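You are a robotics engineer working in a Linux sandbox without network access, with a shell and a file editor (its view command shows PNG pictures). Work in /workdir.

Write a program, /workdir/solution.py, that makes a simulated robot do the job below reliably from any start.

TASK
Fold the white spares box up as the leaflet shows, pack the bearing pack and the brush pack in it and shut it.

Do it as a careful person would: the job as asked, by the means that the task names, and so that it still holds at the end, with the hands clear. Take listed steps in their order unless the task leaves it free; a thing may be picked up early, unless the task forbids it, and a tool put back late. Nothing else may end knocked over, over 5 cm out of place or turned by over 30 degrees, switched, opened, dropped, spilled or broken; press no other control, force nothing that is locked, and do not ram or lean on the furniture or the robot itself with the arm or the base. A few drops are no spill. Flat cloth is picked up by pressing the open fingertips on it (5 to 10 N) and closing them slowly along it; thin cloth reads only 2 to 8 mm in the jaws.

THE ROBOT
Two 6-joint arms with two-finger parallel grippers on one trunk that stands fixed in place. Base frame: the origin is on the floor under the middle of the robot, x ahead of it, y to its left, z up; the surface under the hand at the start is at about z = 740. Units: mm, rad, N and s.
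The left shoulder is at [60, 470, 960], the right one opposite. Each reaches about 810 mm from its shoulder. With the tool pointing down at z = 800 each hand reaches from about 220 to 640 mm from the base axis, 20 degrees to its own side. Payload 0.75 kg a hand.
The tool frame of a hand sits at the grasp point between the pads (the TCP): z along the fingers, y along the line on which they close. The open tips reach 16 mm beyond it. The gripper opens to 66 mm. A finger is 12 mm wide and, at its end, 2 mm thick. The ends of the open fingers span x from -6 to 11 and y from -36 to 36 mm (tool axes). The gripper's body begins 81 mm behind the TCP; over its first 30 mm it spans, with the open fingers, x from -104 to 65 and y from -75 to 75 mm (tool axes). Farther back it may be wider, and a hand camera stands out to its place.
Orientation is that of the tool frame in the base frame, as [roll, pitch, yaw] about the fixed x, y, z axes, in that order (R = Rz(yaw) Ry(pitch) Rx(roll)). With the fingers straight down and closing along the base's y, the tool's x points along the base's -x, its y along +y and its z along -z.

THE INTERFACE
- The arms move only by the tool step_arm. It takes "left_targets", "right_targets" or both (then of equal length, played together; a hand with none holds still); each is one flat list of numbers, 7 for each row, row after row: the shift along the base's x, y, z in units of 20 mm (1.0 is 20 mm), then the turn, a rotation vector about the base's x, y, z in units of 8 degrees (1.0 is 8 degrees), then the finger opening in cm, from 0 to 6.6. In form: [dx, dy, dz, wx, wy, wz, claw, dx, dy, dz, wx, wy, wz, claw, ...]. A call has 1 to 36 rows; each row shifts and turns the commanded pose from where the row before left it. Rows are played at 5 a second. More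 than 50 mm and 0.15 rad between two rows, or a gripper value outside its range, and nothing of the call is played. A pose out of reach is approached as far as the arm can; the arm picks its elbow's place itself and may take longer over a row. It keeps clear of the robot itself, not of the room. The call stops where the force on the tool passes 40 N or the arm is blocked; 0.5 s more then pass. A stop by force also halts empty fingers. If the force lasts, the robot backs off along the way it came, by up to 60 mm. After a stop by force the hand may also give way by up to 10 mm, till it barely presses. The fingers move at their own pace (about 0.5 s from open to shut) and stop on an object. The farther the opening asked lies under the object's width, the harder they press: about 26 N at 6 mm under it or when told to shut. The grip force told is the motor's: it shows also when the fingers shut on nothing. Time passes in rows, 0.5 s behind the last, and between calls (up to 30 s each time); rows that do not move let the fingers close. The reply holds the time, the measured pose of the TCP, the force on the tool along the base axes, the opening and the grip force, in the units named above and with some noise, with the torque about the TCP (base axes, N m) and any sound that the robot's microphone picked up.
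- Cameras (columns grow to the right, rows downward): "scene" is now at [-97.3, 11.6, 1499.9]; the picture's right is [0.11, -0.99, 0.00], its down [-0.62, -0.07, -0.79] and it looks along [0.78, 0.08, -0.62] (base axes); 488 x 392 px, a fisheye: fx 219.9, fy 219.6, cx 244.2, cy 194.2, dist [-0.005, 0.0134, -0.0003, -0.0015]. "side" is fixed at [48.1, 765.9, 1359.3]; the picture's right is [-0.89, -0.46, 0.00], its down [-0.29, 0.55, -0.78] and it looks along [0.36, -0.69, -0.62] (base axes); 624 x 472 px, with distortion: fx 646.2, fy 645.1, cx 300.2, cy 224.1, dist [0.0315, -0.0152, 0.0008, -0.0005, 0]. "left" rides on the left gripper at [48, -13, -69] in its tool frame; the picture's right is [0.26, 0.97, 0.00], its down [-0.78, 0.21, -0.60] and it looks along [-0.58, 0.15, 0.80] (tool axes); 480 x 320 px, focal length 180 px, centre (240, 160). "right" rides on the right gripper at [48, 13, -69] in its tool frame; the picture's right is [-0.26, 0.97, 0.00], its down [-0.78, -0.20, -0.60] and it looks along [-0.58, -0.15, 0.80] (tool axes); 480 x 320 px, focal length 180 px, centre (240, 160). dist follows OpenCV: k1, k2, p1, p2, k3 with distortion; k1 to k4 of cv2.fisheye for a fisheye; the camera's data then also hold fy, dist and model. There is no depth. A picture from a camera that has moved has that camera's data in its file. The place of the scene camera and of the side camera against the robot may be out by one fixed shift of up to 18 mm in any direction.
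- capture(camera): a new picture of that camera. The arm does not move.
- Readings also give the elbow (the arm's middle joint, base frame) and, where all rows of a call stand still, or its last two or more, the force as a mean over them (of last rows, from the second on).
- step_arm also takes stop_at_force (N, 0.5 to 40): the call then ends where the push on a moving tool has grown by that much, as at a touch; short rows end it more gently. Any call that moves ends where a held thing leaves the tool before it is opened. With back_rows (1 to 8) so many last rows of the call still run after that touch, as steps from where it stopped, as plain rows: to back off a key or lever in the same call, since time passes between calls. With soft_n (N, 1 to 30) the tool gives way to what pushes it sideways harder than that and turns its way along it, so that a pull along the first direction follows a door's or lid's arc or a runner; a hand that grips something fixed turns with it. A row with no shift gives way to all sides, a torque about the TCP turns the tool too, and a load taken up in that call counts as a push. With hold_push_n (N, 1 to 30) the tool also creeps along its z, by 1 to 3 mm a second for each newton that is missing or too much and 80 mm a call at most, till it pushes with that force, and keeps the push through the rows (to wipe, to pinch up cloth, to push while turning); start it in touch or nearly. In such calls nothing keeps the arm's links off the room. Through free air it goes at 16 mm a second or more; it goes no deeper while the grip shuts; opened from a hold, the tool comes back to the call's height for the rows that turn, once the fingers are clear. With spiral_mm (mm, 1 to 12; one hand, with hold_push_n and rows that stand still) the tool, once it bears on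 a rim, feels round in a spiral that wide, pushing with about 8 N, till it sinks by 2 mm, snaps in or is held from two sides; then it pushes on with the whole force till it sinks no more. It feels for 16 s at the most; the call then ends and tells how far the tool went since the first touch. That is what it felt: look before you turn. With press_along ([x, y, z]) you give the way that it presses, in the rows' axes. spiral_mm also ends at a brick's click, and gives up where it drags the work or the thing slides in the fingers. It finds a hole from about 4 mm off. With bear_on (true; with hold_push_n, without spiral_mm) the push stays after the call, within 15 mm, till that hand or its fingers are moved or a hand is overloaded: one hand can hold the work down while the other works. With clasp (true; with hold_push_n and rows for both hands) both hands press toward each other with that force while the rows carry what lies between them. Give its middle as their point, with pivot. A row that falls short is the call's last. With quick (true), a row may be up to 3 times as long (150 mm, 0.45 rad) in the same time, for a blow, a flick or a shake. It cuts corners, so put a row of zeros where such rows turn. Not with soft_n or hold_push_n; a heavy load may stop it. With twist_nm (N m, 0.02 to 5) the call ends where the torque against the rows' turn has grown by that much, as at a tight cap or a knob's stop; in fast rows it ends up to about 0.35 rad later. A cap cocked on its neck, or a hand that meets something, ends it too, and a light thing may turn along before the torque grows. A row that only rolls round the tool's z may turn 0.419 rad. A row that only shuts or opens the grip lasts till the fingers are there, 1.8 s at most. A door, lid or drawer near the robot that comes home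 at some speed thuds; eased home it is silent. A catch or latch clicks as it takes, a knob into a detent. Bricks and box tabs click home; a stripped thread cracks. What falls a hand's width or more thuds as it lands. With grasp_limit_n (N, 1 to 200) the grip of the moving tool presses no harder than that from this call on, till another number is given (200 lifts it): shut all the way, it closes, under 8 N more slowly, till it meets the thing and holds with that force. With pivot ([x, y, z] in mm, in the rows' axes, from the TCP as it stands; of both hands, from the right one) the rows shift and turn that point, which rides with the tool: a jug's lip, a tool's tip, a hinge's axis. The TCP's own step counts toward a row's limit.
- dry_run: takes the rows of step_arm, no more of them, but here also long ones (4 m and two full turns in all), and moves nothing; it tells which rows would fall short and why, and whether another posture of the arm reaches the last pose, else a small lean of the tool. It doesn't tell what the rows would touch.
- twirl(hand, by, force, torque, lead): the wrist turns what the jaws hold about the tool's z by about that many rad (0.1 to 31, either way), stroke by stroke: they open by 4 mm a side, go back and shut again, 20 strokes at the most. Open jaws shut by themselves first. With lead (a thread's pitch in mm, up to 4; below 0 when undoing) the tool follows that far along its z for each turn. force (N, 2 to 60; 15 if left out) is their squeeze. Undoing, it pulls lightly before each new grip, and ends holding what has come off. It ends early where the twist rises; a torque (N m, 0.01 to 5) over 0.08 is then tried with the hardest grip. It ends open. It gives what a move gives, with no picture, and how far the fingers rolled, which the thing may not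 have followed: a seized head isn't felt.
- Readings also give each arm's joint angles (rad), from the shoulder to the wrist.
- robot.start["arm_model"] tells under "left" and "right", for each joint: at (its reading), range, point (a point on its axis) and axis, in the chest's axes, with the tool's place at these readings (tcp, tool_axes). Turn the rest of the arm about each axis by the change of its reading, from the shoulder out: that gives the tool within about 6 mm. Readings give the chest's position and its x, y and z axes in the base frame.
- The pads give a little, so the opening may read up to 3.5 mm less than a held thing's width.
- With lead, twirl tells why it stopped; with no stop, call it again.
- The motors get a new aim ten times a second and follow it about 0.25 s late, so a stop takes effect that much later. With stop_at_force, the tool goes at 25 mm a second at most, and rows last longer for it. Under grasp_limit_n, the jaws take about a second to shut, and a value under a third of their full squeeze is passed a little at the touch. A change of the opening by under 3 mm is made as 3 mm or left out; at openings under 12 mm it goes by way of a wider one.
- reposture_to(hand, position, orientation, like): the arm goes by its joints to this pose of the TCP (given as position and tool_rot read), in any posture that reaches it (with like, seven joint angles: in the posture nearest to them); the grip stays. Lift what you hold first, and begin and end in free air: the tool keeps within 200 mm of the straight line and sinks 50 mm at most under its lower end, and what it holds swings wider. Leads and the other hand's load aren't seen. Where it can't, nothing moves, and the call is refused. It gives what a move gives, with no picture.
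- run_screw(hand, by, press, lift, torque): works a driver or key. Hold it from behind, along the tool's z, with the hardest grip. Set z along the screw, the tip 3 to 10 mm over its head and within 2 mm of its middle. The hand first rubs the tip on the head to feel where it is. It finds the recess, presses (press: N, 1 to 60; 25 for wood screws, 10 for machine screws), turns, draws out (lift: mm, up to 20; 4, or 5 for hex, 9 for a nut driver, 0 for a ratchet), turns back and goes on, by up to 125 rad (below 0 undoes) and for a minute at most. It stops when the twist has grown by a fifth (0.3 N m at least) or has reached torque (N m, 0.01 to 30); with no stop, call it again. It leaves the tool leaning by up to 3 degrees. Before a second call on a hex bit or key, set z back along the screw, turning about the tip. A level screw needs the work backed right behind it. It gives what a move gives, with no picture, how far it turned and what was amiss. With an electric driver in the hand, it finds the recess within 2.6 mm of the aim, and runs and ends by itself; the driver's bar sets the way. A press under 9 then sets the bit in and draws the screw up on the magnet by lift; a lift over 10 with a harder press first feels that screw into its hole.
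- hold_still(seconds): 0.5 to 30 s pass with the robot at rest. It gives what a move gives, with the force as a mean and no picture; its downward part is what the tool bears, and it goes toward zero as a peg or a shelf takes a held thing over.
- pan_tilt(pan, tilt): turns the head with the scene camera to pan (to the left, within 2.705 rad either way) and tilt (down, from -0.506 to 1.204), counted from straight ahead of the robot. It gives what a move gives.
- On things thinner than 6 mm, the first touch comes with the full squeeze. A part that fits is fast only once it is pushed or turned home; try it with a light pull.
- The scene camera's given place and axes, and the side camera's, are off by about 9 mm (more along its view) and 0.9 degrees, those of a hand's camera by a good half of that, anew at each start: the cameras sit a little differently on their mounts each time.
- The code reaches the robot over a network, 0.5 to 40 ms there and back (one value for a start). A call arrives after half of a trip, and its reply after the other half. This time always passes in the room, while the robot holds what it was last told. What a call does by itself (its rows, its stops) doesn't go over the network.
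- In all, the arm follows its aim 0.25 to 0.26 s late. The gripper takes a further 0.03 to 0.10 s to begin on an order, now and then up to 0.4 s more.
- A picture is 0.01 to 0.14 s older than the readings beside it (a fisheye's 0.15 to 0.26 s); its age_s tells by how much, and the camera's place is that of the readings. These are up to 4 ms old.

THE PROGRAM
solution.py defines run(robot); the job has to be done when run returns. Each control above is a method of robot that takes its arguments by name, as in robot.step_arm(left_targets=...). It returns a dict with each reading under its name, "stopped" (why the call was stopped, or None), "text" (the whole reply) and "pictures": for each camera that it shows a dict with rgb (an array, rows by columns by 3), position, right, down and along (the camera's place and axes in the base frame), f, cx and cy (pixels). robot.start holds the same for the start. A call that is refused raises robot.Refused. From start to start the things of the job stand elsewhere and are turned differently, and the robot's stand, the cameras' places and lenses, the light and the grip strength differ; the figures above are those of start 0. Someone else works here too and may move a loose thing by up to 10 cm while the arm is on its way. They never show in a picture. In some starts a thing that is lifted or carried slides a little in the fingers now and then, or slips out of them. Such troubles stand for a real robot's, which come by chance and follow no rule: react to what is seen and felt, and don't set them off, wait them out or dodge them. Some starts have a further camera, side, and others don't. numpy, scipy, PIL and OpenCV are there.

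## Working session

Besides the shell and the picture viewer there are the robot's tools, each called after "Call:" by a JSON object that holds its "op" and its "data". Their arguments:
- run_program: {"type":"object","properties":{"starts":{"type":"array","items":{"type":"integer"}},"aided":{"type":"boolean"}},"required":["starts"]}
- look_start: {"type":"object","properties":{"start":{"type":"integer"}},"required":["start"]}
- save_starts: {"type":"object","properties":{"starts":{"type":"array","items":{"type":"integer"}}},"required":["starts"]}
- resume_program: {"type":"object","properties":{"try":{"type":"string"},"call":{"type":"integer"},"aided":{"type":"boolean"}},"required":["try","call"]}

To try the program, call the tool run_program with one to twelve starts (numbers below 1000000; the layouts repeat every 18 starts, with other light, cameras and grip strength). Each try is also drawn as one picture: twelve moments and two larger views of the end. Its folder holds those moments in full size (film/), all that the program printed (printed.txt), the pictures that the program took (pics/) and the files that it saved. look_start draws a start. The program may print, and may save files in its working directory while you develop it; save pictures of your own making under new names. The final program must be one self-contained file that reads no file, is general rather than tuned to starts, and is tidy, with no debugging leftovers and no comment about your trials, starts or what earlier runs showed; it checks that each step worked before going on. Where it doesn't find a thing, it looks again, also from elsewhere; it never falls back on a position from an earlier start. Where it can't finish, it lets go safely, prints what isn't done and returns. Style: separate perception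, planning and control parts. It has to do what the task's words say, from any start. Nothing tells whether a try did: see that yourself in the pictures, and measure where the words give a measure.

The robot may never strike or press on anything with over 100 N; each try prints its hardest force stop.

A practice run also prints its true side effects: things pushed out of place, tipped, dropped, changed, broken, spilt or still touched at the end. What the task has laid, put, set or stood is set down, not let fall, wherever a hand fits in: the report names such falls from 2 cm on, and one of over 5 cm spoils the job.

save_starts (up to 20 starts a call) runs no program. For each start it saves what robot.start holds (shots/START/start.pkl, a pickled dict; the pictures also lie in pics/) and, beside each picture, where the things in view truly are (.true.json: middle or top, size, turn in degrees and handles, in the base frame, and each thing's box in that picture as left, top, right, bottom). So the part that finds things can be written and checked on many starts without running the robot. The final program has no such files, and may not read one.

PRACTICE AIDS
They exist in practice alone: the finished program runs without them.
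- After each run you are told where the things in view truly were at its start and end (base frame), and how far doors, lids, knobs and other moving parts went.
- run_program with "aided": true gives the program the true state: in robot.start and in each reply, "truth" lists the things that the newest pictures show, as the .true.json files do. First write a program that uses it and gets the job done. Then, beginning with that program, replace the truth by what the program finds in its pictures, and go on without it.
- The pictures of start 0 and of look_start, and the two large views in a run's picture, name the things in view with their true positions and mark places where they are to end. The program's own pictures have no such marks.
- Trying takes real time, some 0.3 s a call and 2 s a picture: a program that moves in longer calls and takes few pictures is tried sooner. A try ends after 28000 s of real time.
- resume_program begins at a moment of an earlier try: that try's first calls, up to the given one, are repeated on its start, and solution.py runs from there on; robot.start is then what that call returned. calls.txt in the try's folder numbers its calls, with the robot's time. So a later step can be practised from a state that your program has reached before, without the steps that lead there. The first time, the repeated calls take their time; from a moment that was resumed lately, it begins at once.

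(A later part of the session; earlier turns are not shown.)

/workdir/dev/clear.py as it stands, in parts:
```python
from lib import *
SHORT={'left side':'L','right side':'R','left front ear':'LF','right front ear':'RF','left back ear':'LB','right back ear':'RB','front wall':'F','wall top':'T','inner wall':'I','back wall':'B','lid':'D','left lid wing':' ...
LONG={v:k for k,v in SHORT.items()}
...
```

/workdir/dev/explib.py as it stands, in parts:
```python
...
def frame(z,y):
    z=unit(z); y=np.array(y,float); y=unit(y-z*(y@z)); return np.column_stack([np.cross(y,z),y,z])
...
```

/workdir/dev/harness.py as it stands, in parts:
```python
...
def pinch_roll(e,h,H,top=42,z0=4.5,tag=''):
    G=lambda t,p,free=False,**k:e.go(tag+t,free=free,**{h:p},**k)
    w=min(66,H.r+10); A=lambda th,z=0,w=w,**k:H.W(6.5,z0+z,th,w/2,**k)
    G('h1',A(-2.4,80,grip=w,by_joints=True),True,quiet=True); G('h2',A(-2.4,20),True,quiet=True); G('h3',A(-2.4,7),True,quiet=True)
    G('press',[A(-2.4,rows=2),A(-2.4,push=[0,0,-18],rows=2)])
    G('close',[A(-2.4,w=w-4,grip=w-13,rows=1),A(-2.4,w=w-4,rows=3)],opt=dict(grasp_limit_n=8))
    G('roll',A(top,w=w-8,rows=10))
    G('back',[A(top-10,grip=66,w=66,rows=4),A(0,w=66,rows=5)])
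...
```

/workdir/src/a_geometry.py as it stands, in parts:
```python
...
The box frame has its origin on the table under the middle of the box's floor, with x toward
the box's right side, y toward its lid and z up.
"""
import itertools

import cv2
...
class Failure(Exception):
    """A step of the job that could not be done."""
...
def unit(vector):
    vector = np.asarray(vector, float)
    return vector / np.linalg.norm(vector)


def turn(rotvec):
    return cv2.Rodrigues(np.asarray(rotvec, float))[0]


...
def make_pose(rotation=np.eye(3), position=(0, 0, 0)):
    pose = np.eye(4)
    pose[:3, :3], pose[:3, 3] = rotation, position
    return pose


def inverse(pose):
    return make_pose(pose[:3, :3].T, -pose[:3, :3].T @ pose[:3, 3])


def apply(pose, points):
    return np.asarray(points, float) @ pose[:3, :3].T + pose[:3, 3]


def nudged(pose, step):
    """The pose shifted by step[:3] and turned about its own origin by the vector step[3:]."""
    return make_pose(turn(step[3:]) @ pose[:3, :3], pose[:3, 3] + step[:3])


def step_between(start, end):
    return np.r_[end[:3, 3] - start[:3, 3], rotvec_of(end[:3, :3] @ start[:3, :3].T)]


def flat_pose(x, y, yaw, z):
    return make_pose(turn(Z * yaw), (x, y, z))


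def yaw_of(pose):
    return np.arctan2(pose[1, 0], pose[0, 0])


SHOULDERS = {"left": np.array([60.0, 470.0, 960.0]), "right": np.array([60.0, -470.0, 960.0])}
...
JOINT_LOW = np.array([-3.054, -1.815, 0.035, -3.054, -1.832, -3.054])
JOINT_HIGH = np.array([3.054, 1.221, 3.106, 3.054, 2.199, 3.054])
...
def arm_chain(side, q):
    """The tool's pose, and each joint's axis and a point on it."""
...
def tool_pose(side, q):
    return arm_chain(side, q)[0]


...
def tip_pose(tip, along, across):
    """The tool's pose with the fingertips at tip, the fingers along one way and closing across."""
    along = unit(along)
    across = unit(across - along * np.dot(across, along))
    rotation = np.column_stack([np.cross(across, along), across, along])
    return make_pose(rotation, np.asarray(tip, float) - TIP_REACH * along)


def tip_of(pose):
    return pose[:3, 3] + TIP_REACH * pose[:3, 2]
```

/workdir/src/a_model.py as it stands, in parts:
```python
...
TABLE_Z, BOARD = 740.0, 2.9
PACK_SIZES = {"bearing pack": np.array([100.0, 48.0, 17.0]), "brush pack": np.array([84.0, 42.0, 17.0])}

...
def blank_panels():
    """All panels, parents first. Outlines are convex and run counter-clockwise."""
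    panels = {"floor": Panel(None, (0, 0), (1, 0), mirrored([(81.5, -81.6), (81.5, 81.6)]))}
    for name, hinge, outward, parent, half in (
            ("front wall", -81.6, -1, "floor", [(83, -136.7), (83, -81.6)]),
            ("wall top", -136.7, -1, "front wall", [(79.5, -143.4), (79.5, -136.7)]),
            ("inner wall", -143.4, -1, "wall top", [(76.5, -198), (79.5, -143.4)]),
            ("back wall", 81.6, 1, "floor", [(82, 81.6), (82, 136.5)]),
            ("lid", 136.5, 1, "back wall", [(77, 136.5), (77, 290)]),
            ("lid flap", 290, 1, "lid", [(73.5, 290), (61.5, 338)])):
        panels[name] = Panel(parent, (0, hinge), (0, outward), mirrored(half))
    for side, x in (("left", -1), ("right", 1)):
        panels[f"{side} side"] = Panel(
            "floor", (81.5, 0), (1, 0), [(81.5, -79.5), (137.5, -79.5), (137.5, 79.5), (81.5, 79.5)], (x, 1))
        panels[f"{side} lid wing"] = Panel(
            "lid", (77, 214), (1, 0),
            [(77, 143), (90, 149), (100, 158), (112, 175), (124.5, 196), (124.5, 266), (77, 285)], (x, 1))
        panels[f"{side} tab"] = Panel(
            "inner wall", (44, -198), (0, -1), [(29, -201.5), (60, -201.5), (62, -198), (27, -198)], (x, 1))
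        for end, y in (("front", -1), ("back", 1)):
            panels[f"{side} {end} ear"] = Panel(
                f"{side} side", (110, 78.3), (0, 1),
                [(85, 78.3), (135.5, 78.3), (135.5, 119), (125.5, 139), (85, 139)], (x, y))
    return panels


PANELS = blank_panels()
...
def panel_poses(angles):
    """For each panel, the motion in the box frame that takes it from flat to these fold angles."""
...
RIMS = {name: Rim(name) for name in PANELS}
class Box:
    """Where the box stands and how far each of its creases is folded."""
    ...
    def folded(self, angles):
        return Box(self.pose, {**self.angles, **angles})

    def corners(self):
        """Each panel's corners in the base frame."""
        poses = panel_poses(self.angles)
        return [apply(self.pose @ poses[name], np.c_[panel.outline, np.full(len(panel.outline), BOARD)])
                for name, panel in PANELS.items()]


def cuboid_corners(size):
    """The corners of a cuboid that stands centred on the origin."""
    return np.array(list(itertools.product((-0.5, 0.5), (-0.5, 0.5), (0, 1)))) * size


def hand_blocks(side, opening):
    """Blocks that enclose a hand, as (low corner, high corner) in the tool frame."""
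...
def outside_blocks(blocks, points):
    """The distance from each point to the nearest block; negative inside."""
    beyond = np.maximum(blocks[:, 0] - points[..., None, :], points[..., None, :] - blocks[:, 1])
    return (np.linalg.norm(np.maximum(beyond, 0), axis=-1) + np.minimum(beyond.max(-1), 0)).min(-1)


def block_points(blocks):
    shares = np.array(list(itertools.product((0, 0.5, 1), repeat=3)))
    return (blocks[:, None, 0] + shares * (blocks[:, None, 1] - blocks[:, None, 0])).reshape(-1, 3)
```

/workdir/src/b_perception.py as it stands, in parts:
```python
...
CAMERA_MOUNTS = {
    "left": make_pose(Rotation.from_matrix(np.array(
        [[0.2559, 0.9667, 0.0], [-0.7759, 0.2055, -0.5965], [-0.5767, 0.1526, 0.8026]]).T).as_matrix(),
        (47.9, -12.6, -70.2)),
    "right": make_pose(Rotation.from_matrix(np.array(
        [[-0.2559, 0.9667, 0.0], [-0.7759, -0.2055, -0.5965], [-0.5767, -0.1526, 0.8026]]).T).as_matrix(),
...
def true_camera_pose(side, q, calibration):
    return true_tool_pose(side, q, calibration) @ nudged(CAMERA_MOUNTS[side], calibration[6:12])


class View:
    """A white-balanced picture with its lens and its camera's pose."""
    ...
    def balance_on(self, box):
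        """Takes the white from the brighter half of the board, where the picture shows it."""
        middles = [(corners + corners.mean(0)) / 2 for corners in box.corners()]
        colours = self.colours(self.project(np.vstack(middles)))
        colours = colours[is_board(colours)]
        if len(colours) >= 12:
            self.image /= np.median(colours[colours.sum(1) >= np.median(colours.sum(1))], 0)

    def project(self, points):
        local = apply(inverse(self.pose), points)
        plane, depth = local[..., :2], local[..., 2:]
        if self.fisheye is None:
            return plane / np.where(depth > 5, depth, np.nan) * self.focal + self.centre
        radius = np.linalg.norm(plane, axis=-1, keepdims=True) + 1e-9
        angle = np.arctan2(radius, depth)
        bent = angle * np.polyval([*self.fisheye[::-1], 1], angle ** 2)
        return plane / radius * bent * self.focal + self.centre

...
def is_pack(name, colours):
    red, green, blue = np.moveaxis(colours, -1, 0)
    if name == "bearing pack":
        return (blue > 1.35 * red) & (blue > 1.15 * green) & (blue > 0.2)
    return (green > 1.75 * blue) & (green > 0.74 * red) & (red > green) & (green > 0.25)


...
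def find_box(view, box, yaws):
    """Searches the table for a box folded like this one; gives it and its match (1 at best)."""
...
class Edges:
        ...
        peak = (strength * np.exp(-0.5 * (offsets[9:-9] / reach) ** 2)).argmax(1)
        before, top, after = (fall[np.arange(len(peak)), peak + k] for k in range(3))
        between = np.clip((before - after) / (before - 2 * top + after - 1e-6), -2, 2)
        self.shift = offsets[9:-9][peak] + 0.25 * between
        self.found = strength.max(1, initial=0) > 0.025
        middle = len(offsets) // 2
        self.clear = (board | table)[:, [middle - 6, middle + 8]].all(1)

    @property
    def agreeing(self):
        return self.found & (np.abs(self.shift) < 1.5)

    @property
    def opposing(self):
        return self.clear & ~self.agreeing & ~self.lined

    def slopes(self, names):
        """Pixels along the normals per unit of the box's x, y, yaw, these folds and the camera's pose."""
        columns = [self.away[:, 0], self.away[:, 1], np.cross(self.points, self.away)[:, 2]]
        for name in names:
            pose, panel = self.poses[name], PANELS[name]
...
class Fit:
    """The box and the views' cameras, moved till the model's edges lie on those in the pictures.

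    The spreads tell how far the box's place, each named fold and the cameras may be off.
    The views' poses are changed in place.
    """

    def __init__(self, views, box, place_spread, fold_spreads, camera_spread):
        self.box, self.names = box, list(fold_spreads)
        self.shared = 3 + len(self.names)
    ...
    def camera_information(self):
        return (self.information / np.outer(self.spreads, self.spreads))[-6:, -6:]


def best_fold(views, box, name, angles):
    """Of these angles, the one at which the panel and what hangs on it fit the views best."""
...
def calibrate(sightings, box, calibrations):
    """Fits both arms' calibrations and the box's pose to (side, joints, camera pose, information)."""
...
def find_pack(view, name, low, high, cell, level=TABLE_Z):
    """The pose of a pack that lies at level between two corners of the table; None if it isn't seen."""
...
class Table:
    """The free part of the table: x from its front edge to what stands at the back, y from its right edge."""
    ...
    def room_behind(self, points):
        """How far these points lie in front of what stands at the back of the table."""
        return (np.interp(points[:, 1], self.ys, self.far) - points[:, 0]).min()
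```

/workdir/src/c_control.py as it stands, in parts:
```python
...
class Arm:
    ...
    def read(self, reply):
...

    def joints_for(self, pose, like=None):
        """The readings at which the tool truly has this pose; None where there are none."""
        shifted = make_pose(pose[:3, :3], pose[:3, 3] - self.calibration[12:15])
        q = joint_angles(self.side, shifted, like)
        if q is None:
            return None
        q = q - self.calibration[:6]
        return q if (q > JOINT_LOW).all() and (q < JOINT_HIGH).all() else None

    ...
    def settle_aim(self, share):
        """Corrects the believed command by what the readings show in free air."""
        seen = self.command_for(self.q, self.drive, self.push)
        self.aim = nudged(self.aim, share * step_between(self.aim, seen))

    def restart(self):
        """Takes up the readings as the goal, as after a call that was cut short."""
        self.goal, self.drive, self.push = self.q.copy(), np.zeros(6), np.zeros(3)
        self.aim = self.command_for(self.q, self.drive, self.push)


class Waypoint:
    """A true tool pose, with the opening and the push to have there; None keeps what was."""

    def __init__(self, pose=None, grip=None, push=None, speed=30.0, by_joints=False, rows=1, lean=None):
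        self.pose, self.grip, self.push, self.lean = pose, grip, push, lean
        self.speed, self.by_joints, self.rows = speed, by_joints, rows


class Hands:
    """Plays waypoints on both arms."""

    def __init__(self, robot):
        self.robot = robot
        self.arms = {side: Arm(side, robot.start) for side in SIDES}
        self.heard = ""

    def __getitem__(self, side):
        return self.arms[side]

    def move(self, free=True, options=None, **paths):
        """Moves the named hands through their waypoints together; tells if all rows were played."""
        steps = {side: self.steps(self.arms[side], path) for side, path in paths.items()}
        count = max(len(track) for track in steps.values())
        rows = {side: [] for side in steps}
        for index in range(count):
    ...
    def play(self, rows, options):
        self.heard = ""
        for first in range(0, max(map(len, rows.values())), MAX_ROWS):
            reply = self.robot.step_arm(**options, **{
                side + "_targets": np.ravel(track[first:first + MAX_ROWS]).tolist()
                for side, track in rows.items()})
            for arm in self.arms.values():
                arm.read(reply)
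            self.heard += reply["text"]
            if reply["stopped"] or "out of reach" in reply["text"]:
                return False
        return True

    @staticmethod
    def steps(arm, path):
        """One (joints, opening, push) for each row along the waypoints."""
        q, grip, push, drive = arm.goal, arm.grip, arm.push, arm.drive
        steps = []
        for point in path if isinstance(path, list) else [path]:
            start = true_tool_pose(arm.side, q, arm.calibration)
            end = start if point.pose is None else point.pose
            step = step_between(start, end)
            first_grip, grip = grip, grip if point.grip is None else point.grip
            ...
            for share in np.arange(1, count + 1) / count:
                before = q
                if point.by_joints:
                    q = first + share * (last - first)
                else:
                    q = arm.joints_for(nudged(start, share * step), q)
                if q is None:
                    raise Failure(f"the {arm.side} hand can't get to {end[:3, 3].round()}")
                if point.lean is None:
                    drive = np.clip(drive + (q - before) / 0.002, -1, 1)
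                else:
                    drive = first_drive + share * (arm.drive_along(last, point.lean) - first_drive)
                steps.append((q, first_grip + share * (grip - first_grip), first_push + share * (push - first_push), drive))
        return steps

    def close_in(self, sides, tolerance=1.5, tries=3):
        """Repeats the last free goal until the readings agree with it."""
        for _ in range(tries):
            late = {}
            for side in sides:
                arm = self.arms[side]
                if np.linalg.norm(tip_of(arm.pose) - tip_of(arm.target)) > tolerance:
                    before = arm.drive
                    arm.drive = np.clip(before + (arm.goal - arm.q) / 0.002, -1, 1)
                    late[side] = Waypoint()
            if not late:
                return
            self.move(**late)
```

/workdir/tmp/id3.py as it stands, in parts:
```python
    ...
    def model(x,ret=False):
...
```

View /workdir/tmp/m.png

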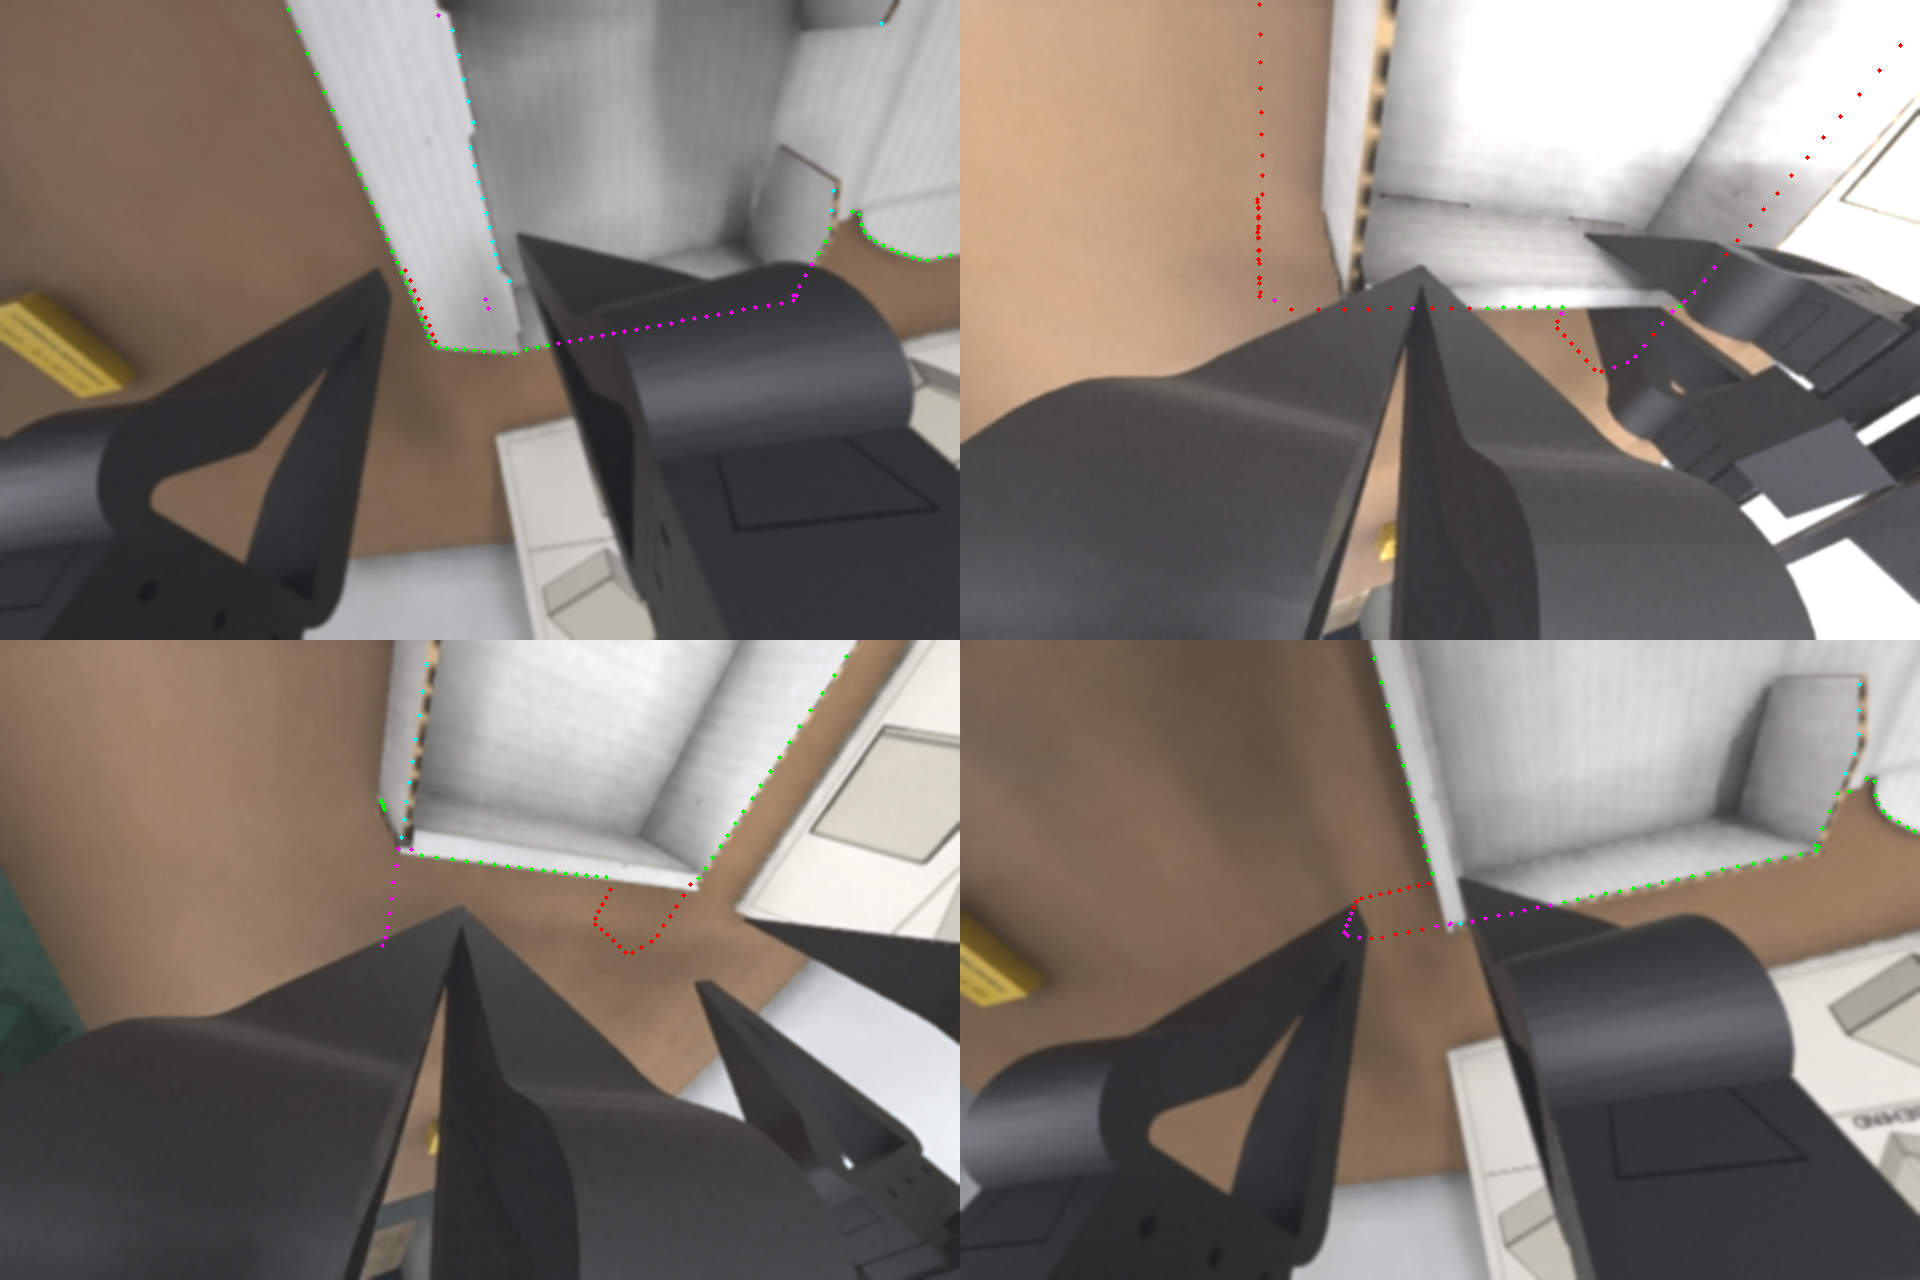

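```bash
cd /workdir && python3 - <<'EOF'
import re
p='src/b_perception.py'; s=open(p).read()
s=s.replace('''    def project(self, points):
        local''','''    def blank_out(self, solids):
        """Marks what these convex solids, each given by points on it, hide as unknown."""
        for pixels in self.project(solids):
            pixels = pixels[np.isfinite(pixels[:, 0])]
            if len(pixels) > 2:
                cv2.fillConvexPoly(self.image, cv2.convexHull(np.int32(np.clip(pixels, -9000, 9000))), (np.nan,) * 3)

    def project(self, points):
        local''')
s=s.replace('''        return (self.information / np.outer(self.spreads, self.spreads))[-6:, -6:]''','''        """What the last view alone tells about its camera's pose."""
        return (self.information[-6:, -6:] - 0.99 * np.eye(6)) / np.outer(self.spreads[-6:], self.spreads[-6:])''')
open(p,'w').write(s)
p='src/a_model.py'; s=open(p).read()
s=s.replace('''    return (blocks[:, None, 0] + shares * (blocks[:, None, 1] - blocks[:, None, 0])).reshape(-1, 3)''','''    return blocks[:, None, 0] + shares * (blocks[:, None, 1] - blocks[:, None, 0])''')
s=s.replace('''def block_points(blocks):
''','''def block_points(blocks):
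    """For each block, its corners and the middles between them."""
''')
s=s.replace('''                for name, panel in PANELS.items()]

''','''                for name, panel in PANELS.items()]

    def rim_points(self, names=PANELS):
        poses = panel_poses(self.angles)
        return np.vstack([apply(self.pose @ poses[name], RIMS[name].points + Z * BOARD) for name in names])

''')
open(p,'w').write(s)
p='src/c_control.py'; s=open(p).read()
a=s.index('class Waypoint:'); b=s.index('class Hands:')
s=s[:a]+'''class Waypoint:
    """A true tool pose, with the opening and the push to have there; None keeps what was.

    speed is in mm a row. drag is the way that a pressing hand is to overcome its joints' friction.
    """

    def __init__(self, pose=None, grip=None, push=None, speed=30.0, by_joints=False, rows=1, drag=None, fixed=False):
        self.pose, self.grip, self.push, self.drag, self.fixed = pose, grip, push, drag, fixed
        self.speed, self.by_joints, self.rows = speed, by_joints, rows

    def changed(self, **values):
        point = copy.copy(self)
        vars(point).update(values)
        return point

    def placed(self, frame):
        """The waypoint in the base frame, if it was given in this frame."""
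        if self.fixed:
            return self
        return self.changed(pose=None if self.pose is None else frame @ self.pose,
                            push=None if self.push is None else frame[:3, :3] @ self.push)


'''+s[b:]
s=s.replace('point.lean','point.drag')
s=s.replace('''        self.heard = ""
        for first in''','''        for first in''')
s=s.replace('''            for arm in self.arms.values():
                arm.read(reply)
            self.heard += reply["text"]
''','''            self.take_in(reply)
''')
s=s.replace('''    @staticmethod
    def steps(''','''    def wait(self, seconds):
        self.take_in(self.robot.hold_still(seconds=seconds))

    def take_in(self, reply):
        for arm in self.arms.values():
            arm.read(reply)
        self.clicks += reply["text"].count("click")

    @staticmethod
    def steps(''')
s=s.replace('self.heard = ""','self.clicks = 0')
s=s.replace('''    def joints_for(self, pose, like=None):''','''    @property
    def lag(self):
        return np.linalg.norm(tip_of(self.pose) - tip_of(self.target))

    def joints_for(self, pose, like=None):''')
s=s.replace("if np.linalg.norm(tip_of(arm.pose) - tip_of(arm.target)) > tolerance:","if arm.lag > tolerance:")
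s=s.replace("                    before = arm.drive\n                    arm.drive = np.clip(before + ","                    arm.drive = np.clip(arm.drive + ")
open(p,'w').write(s)
p='src/a_geometry.py'; s=open(p).read()
s=s.replace("import itertools\n","import copy\nimport itertools\n")
open(p,'w').write(s)
EOF
cat > src/d_planning.py <<'EOF'


# ------------------------------------------------------------------------------------------------
# Planning: manoeuvres, as lists of moves in the frame of the thing that is worked on
# ------------------------------------------------------------------------------------------------

DOWN = np.diag([-1.0, 1.0, -1.0])
RESTS = {"left": Waypoint(make_pose(DOWN, (300, 400, 1000)), push=np.zeros(3), by_joints=True, fixed=True),
         "right": Waypoint(make_pose(DOWN, (300, -400, 1000)), push=np.zeros(3), by_joints=True, fixed=True)}
CREASE_KEEPS = 0.595      # the share of a held fold that stays after the card has sprung back
CREASE_SECONDS = 8.0
FIRM, GENTLE = 200.0, 8.0


class Move:
    """Waypoints for one hand or both, and what has to hold after them.

    free: nothing is touched. squeeze: the grip's limit. exact: the goal is insisted on. wait: seconds
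    to stay. width: the range of the opening. lag: how far the tips may fall short. confirm: the
    hand's camera checks that the box is still in its place.
    """

    def __init__(self, free=False, squeeze=None, exact=False, wait=0.0, width=None, lag=None, confirm=False, **paths):
        self.paths = {side: path if isinstance(path, list) else [path] for side, path in paths.items()}
        self.free, self.squeeze, self.exact, self.wait = free, squeeze, exact, wait
        self.width, self.lag, self.confirm = width, lag, confirm


def by(side, path, **terms):
    return Move(**{side: path}, **terms)


def aim(tip, along, across, offset=0.0, flip=1, **terms):
    """The waypoint that has tip at offset from the middle between the fingertips, toward across."""
    pose = tip_pose(tip, along, np.multiply(across, flip, dtype=float))
    return Waypoint(pose @ make_pose(position=(0, -offset * flip, 0)), **terms)


def shifted(point, shift, **terms):
    return Waypoint(make_pose(point.pose[:3, :3], point.pose[:3, 3] + shift), **terms)


def slanted(toward, angle_deg):
    """The direction that is turned from straight down toward a level one."""
    angle = np.radians(angle_deg)
    return np.sin(angle) * np.asarray(toward, float) - np.cos(angle) * Z


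def approach(side, goal, grip, heights, way=Z, confirm=True):
    """Comes to the first height over a waypoint from anywhere, then sinks in stages."""
    hover = by(side, shifted(goal, way * heights[0], grip=grip, by_joints=True), free=True, confirm=confirm)
    return [hover] + [by(side, shifted(goal, way * height), free=True, lag=9) for height in heights[1:]]


def leave(side, point, height=90.0, way=Z):
    return [by(side, [Waypoint(push=np.zeros(3)), shifted(point, way * height)], free=True)]


def pinch(side, width=None, squeeze=FIRM):
    return [by(side, [Waypoint(grip=0), Waypoint(rows=3)], squeeze=squeeze, width=width)]


def rest(side):
    return [by(side, RESTS[side], free=True)]


def other(side):
    return SIDES[1 - SIDES.index(side)]


def pinned(side, spot, along, across, work):
    """The work, done by one hand while the other presses the box onto the table."""
    tip = aim([*spot, 5], along, across)
    return (approach(side, tip, 0, (95, 17, 5)) + [by(side, [tip, Waypoint(push=-16 * Z)], lag=9)]
            + work + rest(other(side)) + leave(side, tip))


class Flap:
    """A flap that is folded up from the table: the hand for it, and the place on its crease."""

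    def __init__(self, name, side, shift, lean_deg=0.0, pin=None):
        panel = PANELS[name]
        self.name, self.side, self.lean_deg, self.pin = name, side, lean_deg, pin
        self.depth, self.inward = panel.depth, -panel.outward
        self.origin = panel.hinge * [1, 1, 0] + Y * shift

    def place(self, inward, height):
        return self.origin + inward * self.inward + height * Z


FLOOR_PIN = ("right", (0, -65), (0.1, 0.8, -1), Y)
LID_PIN = ("right", (0, 150), (0, 0.6, -1), X)
FLAPS = {flap.name: flap for flap in (
    Flap("left side", "left", 58, 15, FLOOR_PIN), Flap("right side", "left", 58, 22, FLOOR_PIN),
    Flap("inner wall", "right", 0), Flap("lid flap", "left", 0, 20, LID_PIN),
    Flap("left lid wing", "left", 26, 15, LID_PIN), Flap("right lid wing", "left", 26, 15, LID_PIN))}


def lift_flap(flap, flip, top_deg=43.0):
    """Presses beside the crease with one finger, nips the flap's edge with the other and tilts it up."""
    side, span = flap.side, min(66.0, flap.depth + 10)

    def nip(angle_deg, width, **terms):
        along = slanted(-flap.inward, angle_deg)
        return aim(flap.place(6.5, 4.5), along, flap.inward, width / 2, flip, **terms)

    level = nip(-2.4, span, rows=2)
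    return approach(side, level, span, (80, 20, 7)) + [
        by(side, [level, level.changed(push=-18 * Z)], lag=9),
        by(side, [nip(-2.4, span - 4, grip=span - 13), Waypoint(rows=3)], squeeze=GENTLE),
        by(side, nip(top_deg, span - 4 - top_deg / 10, rows=10), wait=3),
        by(side, [nip(top_deg - 10, 66, grip=66, rows=4), nip(0, 66, rows=5)])] + leave(side, nip(0, 66))


def fold_flap(flap, flip, now_deg, top_deg):
    """Pushes a lifted flap over with the outer finger and keeps it there till the crease has set."""
    def behind(angle_deg, bias=3.0):
        cos, sin = np.cos(np.radians(angle_deg)), np.sin(np.radians(angle_deg))
        if angle_deg <= 90:
            inward, height = (bias - flap.depth) * cos - 1.5 * sin, max(flap.depth * sin - 17, 1)
        else:
            inward, height = (17 - flap.depth) * cos - 1.5 * sin, (flap.depth - 17) * sin - 1.5 * cos
        return aim(flap.place(inward, height + 3.5), slanted(-Y, flap.lean_deg), flap.inward, -33, flip, speed=8)

    def arc(first, last, bias=3.0):
        return [behind(angle, bias) for angle in np.linspace(first, last, int(abs(last - first) / 8) + 2)]

    side, first = flap.side, min(max(now_deg - 8, 20), 75)
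    back = arc(top_deg, min(CREASE_KEEPS * top_deg - 12, 75), -6)
    return pinned(*flap.pin, approach(side, shifted(behind(first), 4 * Z - 13 * flap.inward), 66, (85, 0)) + [
        by(side, arc(first, top_deg), exact=True, wait=CREASE_SECONDS), by(side, back)] + leave(side, back[-1]))


def on_panel(name, angles, spot, along, flip, **terms):
    """The waypoint that pinches a panel at a spot of the flat blank, with the fingers along it."""
    pose = panel_poses(angles)[name] @ tip_pose([*spot, BOARD / 2], [*along, 0], Z * flip)
    return Waypoint(pose, **terms)


def turn_ear(name, flip, now_deg, top_deg):
    """Takes an ear from above and turns it into the box, far enough for it to stay square."""
    panel = PANELS[name]
    out, end = np.sign(panel.hinge[:2])
    side = "left" if end > 0 else "right"

    def held(angle_deg, **terms):
        return on_panel(name, {panel.parent: 87, name: angle_deg}, (115 * out, 118.3 * end), (-out, 0), flip, **terms)

    def arc(first, last):
        return [held(angle) for angle in np.linspace(first, last, int(abs(last - first) / 7) + 2)[1:]]

    square = CREASE_KEEPS * top_deg + 3
    work = approach(side, held(now_deg), 36, (80, 0)) + pinch(side, (0.5, 6)) + [
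        by(side, arc(now_deg, top_deg), exact=False, wait=CREASE_SECONDS, width=(0.5, 6)),
        by(side, arc(top_deg, square)), by(side, Waypoint(grip=24, rows=3))] + leave(side, held(square), 75)
    return pinned(other(side), (0, -112 * end), (0.1, 0.5 * end, -1), Y, work)


ROLL_X = 42.0


def across_front(y, z, tilt_deg, offset, **terms):
    """A waypoint of the hand that works on the front wall; it leans forward by the tilt."""
    return aim((ROLL_X, y, z), slanted(Y, tilt_deg), Y, offset, **terms)


def raise_front_wall():
    """Slips the outer finger under the lifted inner wall and brings the front wall upright."""
    def outer(y, z, tilt_deg):
        return across_front(y, z + 1.5, tilt_deg, -33, speed=8)

    push = [outer(-165, 5, 45), outer(-150, 12, 45), outer(-138, 22, 45), outer(-122, 36, 42),
            outer(-102, 44, 38), outer(-84, 45, 33)]
    return approach("right", outer(-213, 6, 45), 66, (85, 24, 4)) + [
        by("right", outer(-200, 6, 45), free=True), by("right", push, wait=5),
        by("right", [outer(-102, 44, 33), outer(-130, 45, 33)]), by("right", outer(-175, 115, 33), free=True)]


def roll_inner_wall(now):
    """Strokes the inner wall over the front ears and down, and ends with both walls in the jaws."""
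    def stroke(front, top, inner, tilt_deg, width, short=0.0, push=None):
        angles = {"front wall": max(front, now["front wall"]), "wall top": max(top, now["wall top"]),
                  "inner wall": max(inner, min(now["inner wall"], 95))}
        _, y, z = apply(panel_poses(angles)["inner wall"], [0, -185.4, 0])
        return across_front(y - short, z + 2.5, tilt_deg, width / 2, grip=width, speed=5,
                            push=None if push is None else np.array([0, *push], float))

    clear = shifted(stroke(50, 0, 23, 20, 60, 25), Z * now["inner wall"] / 4, grip=60, by_joints=True)
    return [
        by("right", clear, free=True),
        by("right", [stroke(50, 0, 23, 20, 60, 8), stroke(70, 3, 28, 20, 60, 2), stroke(86, 8, 38, 20, 60, 2),
                     stroke(86, 12, 60, 20, 60, 2), stroke(86, 13, 80, 18, 60, 1), stroke(86, 14, 95, 14, 58, 0, (0, -3))]),
        by("right", [stroke(86, 15, 110, 10, 52, 0, (-2, -7)), stroke(86, 20, 120, 6, 46, 0, (-3, -10))]),
        by("right", [stroke(88, 30, 120, 0, 38, 0, (0, -10)), Waypoint(rows=10)]),
        by("right", [stroke(90, 50, 110, 0, 26, 0, (0, -6)), across_front(-68, 27, 0, 9, grip=18, push=-2 * Z, speed=5)]),
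        by("right", [across_front(-78.2, 24, 0, 0, grip=0, push=np.zeros(3), rows=3), Waypoint(rows=6)],
           squeeze=GENTLE, width=(6, 16))]


def close_front(now, force):
    """Raises the front wall, rolls the inner wall over and presses its tabs into the floor."""
    along = slanted(-Y, 25)
    clamp, loose = (aim((x, 25, 28), along, X) for x in (-81.5, -85.5))
    moves = approach("left", loose, 45, (90, 35, 0), -along) + [
        by("left", [clamp.changed(grip=0), Waypoint(rows=3)], squeeze=FIRM, width=(0.5, 6)),
        by("left", Waypoint(push=-12 * Z, rows=2))]
    if now["front wall"] < 40:
        moves += raise_front_wall()
        now = {"front wall": 50, "wall top": 0, "inner wall": 23}
    moves += roll_inner_wall(now)
    moves += [by("left", [Waypoint(push=np.zeros(3)), Waypoint(grip=30, rows=3)])] + leave("left", clamp, 80)
    along = slanted(X, 22)
    top = aim((-55, -75, 62), along, X)
    moves += [by("left", aim((-110, 30, 130), along, X, grip=0, by_joints=True), free=True)]
    moves += [by("left", shifted(top, -along * gap), free=True) for gap in (60, 20, 8)]
    moves += [by("left", [shifted(top, along * share * force / 6, push=-share * force * Z, rows=3), Waypoint(rows=3)])
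              for share in (0.4, 0.75, 1)]
    moves += [by("right", Waypoint(grip=0, rows=6), squeeze=FIRM), by("right", Waypoint(grip=30, rows=5))]
    return (moves + leave("left", top, 70, -along) + rest("left") + leave("right", across_front(-78.2, 24, 0, 0)))


def from_behind(y, z, rise_deg, **terms):
    return aim((0, y, z), slanted(-Y, 90 - rise_deg), X, **terms)


def on_lid(wall_deg, lid_deg, out=138.0, **terms):
    """The shut left fingers against the lid's outside, this far out from its crease."""
    angles = {"back wall": wall_deg, "lid": lid_deg}
    pose = panel_poses(angles)["lid"]
    rise = np.interp(wall_deg + lid_deg, [33, 90, 130], [22, 40, 50])
    corner = 6 * np.sqrt(1 - (slanted(-Y, 90 - rise) @ pose[:3, 2]) ** 2)
    return from_behind(*apply(pose, (0, 136.5 + out, -corner))[1:], rise, **terms)


def behind_lid(wall_deg):
    """Brings the left fingers under a lid that slants up."""
    under = on_lid(max(wall_deg - 10, 13), 0)
    far = shifted(under, 55 * Y)
    return [by("left", from_behind(*(tip_of(far.pose)[1:] + [15, 100]), 50, grip=0, by_joints=True), free=True),
            by("left", far, free=True), by("left", shifted(under, 0), free=True)]


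def raise_back_wall(now):
    """Lifts the lid by its flap to break the back wall's crease, then stands the wall up from behind."""
    def held(wall_deg, flap_deg, out=0.0, pull=0.0, **terms):
        point = on_panel("lid flap", {"back wall": wall_deg, "lid flap": flap_deg}, (0, 312 + out), (0, -1), -1)
        return shifted(point, pull * slanted(Y, 90 + wall_deg), **terms)

    work, wall = [], now["back wall"]
    if wall < 17:
        first = min(now["lid flap"] - 3, 67)
        work += [by("left", held(wall, first, 70, grip=30, by_joints=True), free=True, confirm=True),
                 by("left", held(wall, first), free=True, lag=9)] + pinch("left", (0.5, 6))
        work += [by("left", [held(angle, first - angle / 5, pull=3) for angle in np.linspace(wall, 62, 11)[1:]], wait=6),
                 by("left", [held(angle, first - angle / 5, pull=1) for angle in np.linspace(56, 26, 5)]),
                 by("left", held(24, first - 3, grip=30, rows=3)), by("left", held(24, first - 3, 50), free=True)]
        wall = 23
    up = [on_lid(angle, 8, 132, speed=15) for angle in np.linspace(wall - 3, 90, 10)] + [on_lid(90, 14)]
    down = [on_lid(angle, 0) for angle in (80, 65, 50, 34)]
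    work += behind_lid(wall) + [by("left", up, wait=CREASE_SECONDS, lag=9), by("left", down),
                                by("left", [shifted(down[-1], 60 * Y), shifted(down[-1], 70 * Y + 110 * Z)], free=True)]
    return pinned("right", (0, 15), (0, 0.37, -1), X, work)


def shut_lid(now):
    """One hand lowers the lid while the other steers its flap in behind the front wall."""
    def at(y, z, **terms):
        return aim((0, y, z), (0, 1, -0.6), Z, **terms)

    def on_flap(flap_deg):
        pose = panel_poses({"back wall": 90, "lid": 61, "lid flap": flap_deg})["lid flap"]
        return at(*apply(pose, (0, 330, -1.5))[1:], speed=8)

    def lowered(lid_deg, **terms):
        return on_lid(90, lid_deg, 125, speed=8, **terms)

    wall = now["back wall"]
    moves = behind_lid(wall) + [
        by("left", [on_lid(angle, 8, 130, speed=15) for angle in np.linspace(wall - 3, 90, 7)], lag=9),
        by("right", at(-130, 130, grip=0, by_joints=True), free=True),
        by("left", [lowered(angle) for angle in (15, 28, 40, 46)], lag=7),
        by("left", [lowered(angle) for angle in (52, 57, 61)], lag=7),
        by("right", on_flap(42), free=True),
        by("right", [on_flap(angle) for angle in (60, 75, 90, 105)])]
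    moves += [Move(left=lowered(angle), right=at(y, z, speed=6))
              for angle, y, z in ((67, -58, 78), (72, -55, 68), (75, -50, 67), (80, -58, 66))]
    moves += [by("right", [at(-95, 68), at(-130, 100)], free=True)] + rest("right")
    home = [lowered(85), lowered(90.5, push=-4 * Z), Waypoint(rows=3)]
    return moves + [by("left", home, wait=CREASE_SECONDS)] + leave("left", lowered(90))


def press_lid(side, flip):
    tip = aim((0, -50, 58), slanted(Y if side == "right" else -Y, 15), X, flip=flip)
    return approach(side, tip, 0, (90, 30)) + [
        by(side, [tip.changed(speed=5), Waypoint(push=-5 * Z, rows=3)], wait=CREASE_SECONDS)] + leave(side, tip)


def slide_blank(side, spot, flip, motion):
    """Presses on the flat blank with the open fingertips and drags it by a motion of its frame."""
    start = aim([*spot, 4.5], -Z, X, flip=flip)
    end = Waypoint(motion @ start.pose, speed=8)
    way = end.pose[:3, 3] - start.pose[:3, 3] + 1e-3 * X
    end = end.changed(push=7 * unit(way) - 18 * Z, drag=unit(way) - Z / 2)
    return approach(side, start, 66, (80, 16, 5)) + [
        by(side, start.changed(push=-18 * Z, rows=3), lag=9), by(side, end)] + leave(side, end)


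def carry_box(side, spot, flip, motion):
    """Takes the box by a side wall and draws it over the table by a motion of its frame."""
    held, loose = (aim((x, spot[1], 30), -Z, X, flip=flip) for x in (spot[0], spot[0] * 1.03))
    end = Waypoint(motion @ held.pose, speed=12)
    return approach(side, loose, 40, (80, 0)) + [
        by(side, [held.changed(grip=0), Waypoint(rows=3)], squeeze=FIRM, width=(0.5, 6)),
        by(side, shifted(end, Z, speed=12)), by(side, end.changed(grip=34, rows=3))] + leave(side, end, 80)


def over_pack(pose, flip, height, **terms):
    return aim(pose[:3, 3] + height * Z, -Z, pose[:3, 1], flip=flip, **terms)


def move_pack(name, start, end, flip, height):
    """Takes a pack by its long sides, carries it at a height and sets it down, all in the base frame."""
    width = PACK_SIZES[name][1]
    held = (width - 5, width + 3)
    grasp, release = over_pack(start, flip, 7), over_pack(end, flip, 6.5)
    return approach("right", grasp, width + 14, (100, 28, 0), confirm=False)[1:] + pinch("right", held) + [
        by("right", shifted(grasp, height * Z, speed=20), free=True, width=held),
        by("right", shifted(release, height * Z, speed=25), free=True, width=held),
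        by("right", shifted(release, 20 * Z, speed=20), free=True, width=held, lag=9),
        by("right", release.changed(speed=7)), by("right", Waypoint(grip=width + 7, rows=2))] + leave("right", release, 110)


# ------------------------------------------------------------------------------------------------
# Planning: whether a manoeuvre can be done, where to do it, and where to look from
# ------------------------------------------------------------------------------------------------

STAND = np.array([[[-300, -700, 780], [190, 700, 830]]], float)
LONGEST_REACH = 596.0


class Planner:
    """Tries manoeuvres out on the model. A margin is in mm, or in hundredths of a rad for a joint."""

    def __init__(self, hands):
        self.hands, self.table = hands, None

    def joint_margin(self, side, q):
        reach = np.linalg.norm(arm_chain(side, q)[2][3] - SHOULDERS[side])
        return min(LONGEST_REACH - reach, 100 * np.minimum(q - JOINT_LOW, JOINT_HIGH - q).min() - 8, 100 * abs(q[4]) - 30)

    def hand(self, side, q, grip):
        """The tool's pose, the hand's blocks, points on them, and points along the forearm."""
        pose, _, joints = arm_chain(side, q + self.hands[side].calibration[:6])
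        blocks = hand_blocks(side, grip)
        forearm = joints[2] + np.linspace(0, 1, 8)[:, None] * (joints[3] - joints[2])
        return pose, blocks, apply(pose, block_points(blocks)).reshape(-1, 3), forearm

    def room_margin(self, hand):
        _, _, points, forearm = hand
        margins = [outside_blocks(STAND, points).min() - 10, outside_blocks(STAND, forearm).min() - 40]
        if self.table:
            margins.append(self.table.room_behind(points - 0.6 * (points[:, 2:] - TABLE_Z) * X) - 10)
        return min(margins)

    @staticmethod
    def gap_between(first, second):
        if np.linalg.norm(first[0][:3, 3] - second[0][:3, 3]) > 420:
            return np.inf
        gaps = []
        for (pose, blocks, _, _), (_, _, points, forearm) in ((first, second), (second, first)):
            gaps += [outside_blocks(blocks, apply(inverse(pose), points)).min(),
                     outside_blocks(blocks, apply(inverse(pose), forearm)).min() - 30]
        return min(gaps)

    def margin(self, moves, frame, enough=0.0):
        """The least margin of the moves, played from the rests; gives up once it is under enough."""
        state = {side: (self.hands[side].joints_for(RESTS[side].pose), 66.0) for side in SIDES}
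        least, stages = np.inf, []
        for move in moves:
            for side, path in move.paths.items():
                for point in path:
                    first, grip = state[side]
                    q = first if point.pose is None else self.hands[side].joints_for(
                        point.placed(frame).pose, None if point.by_joints else first)
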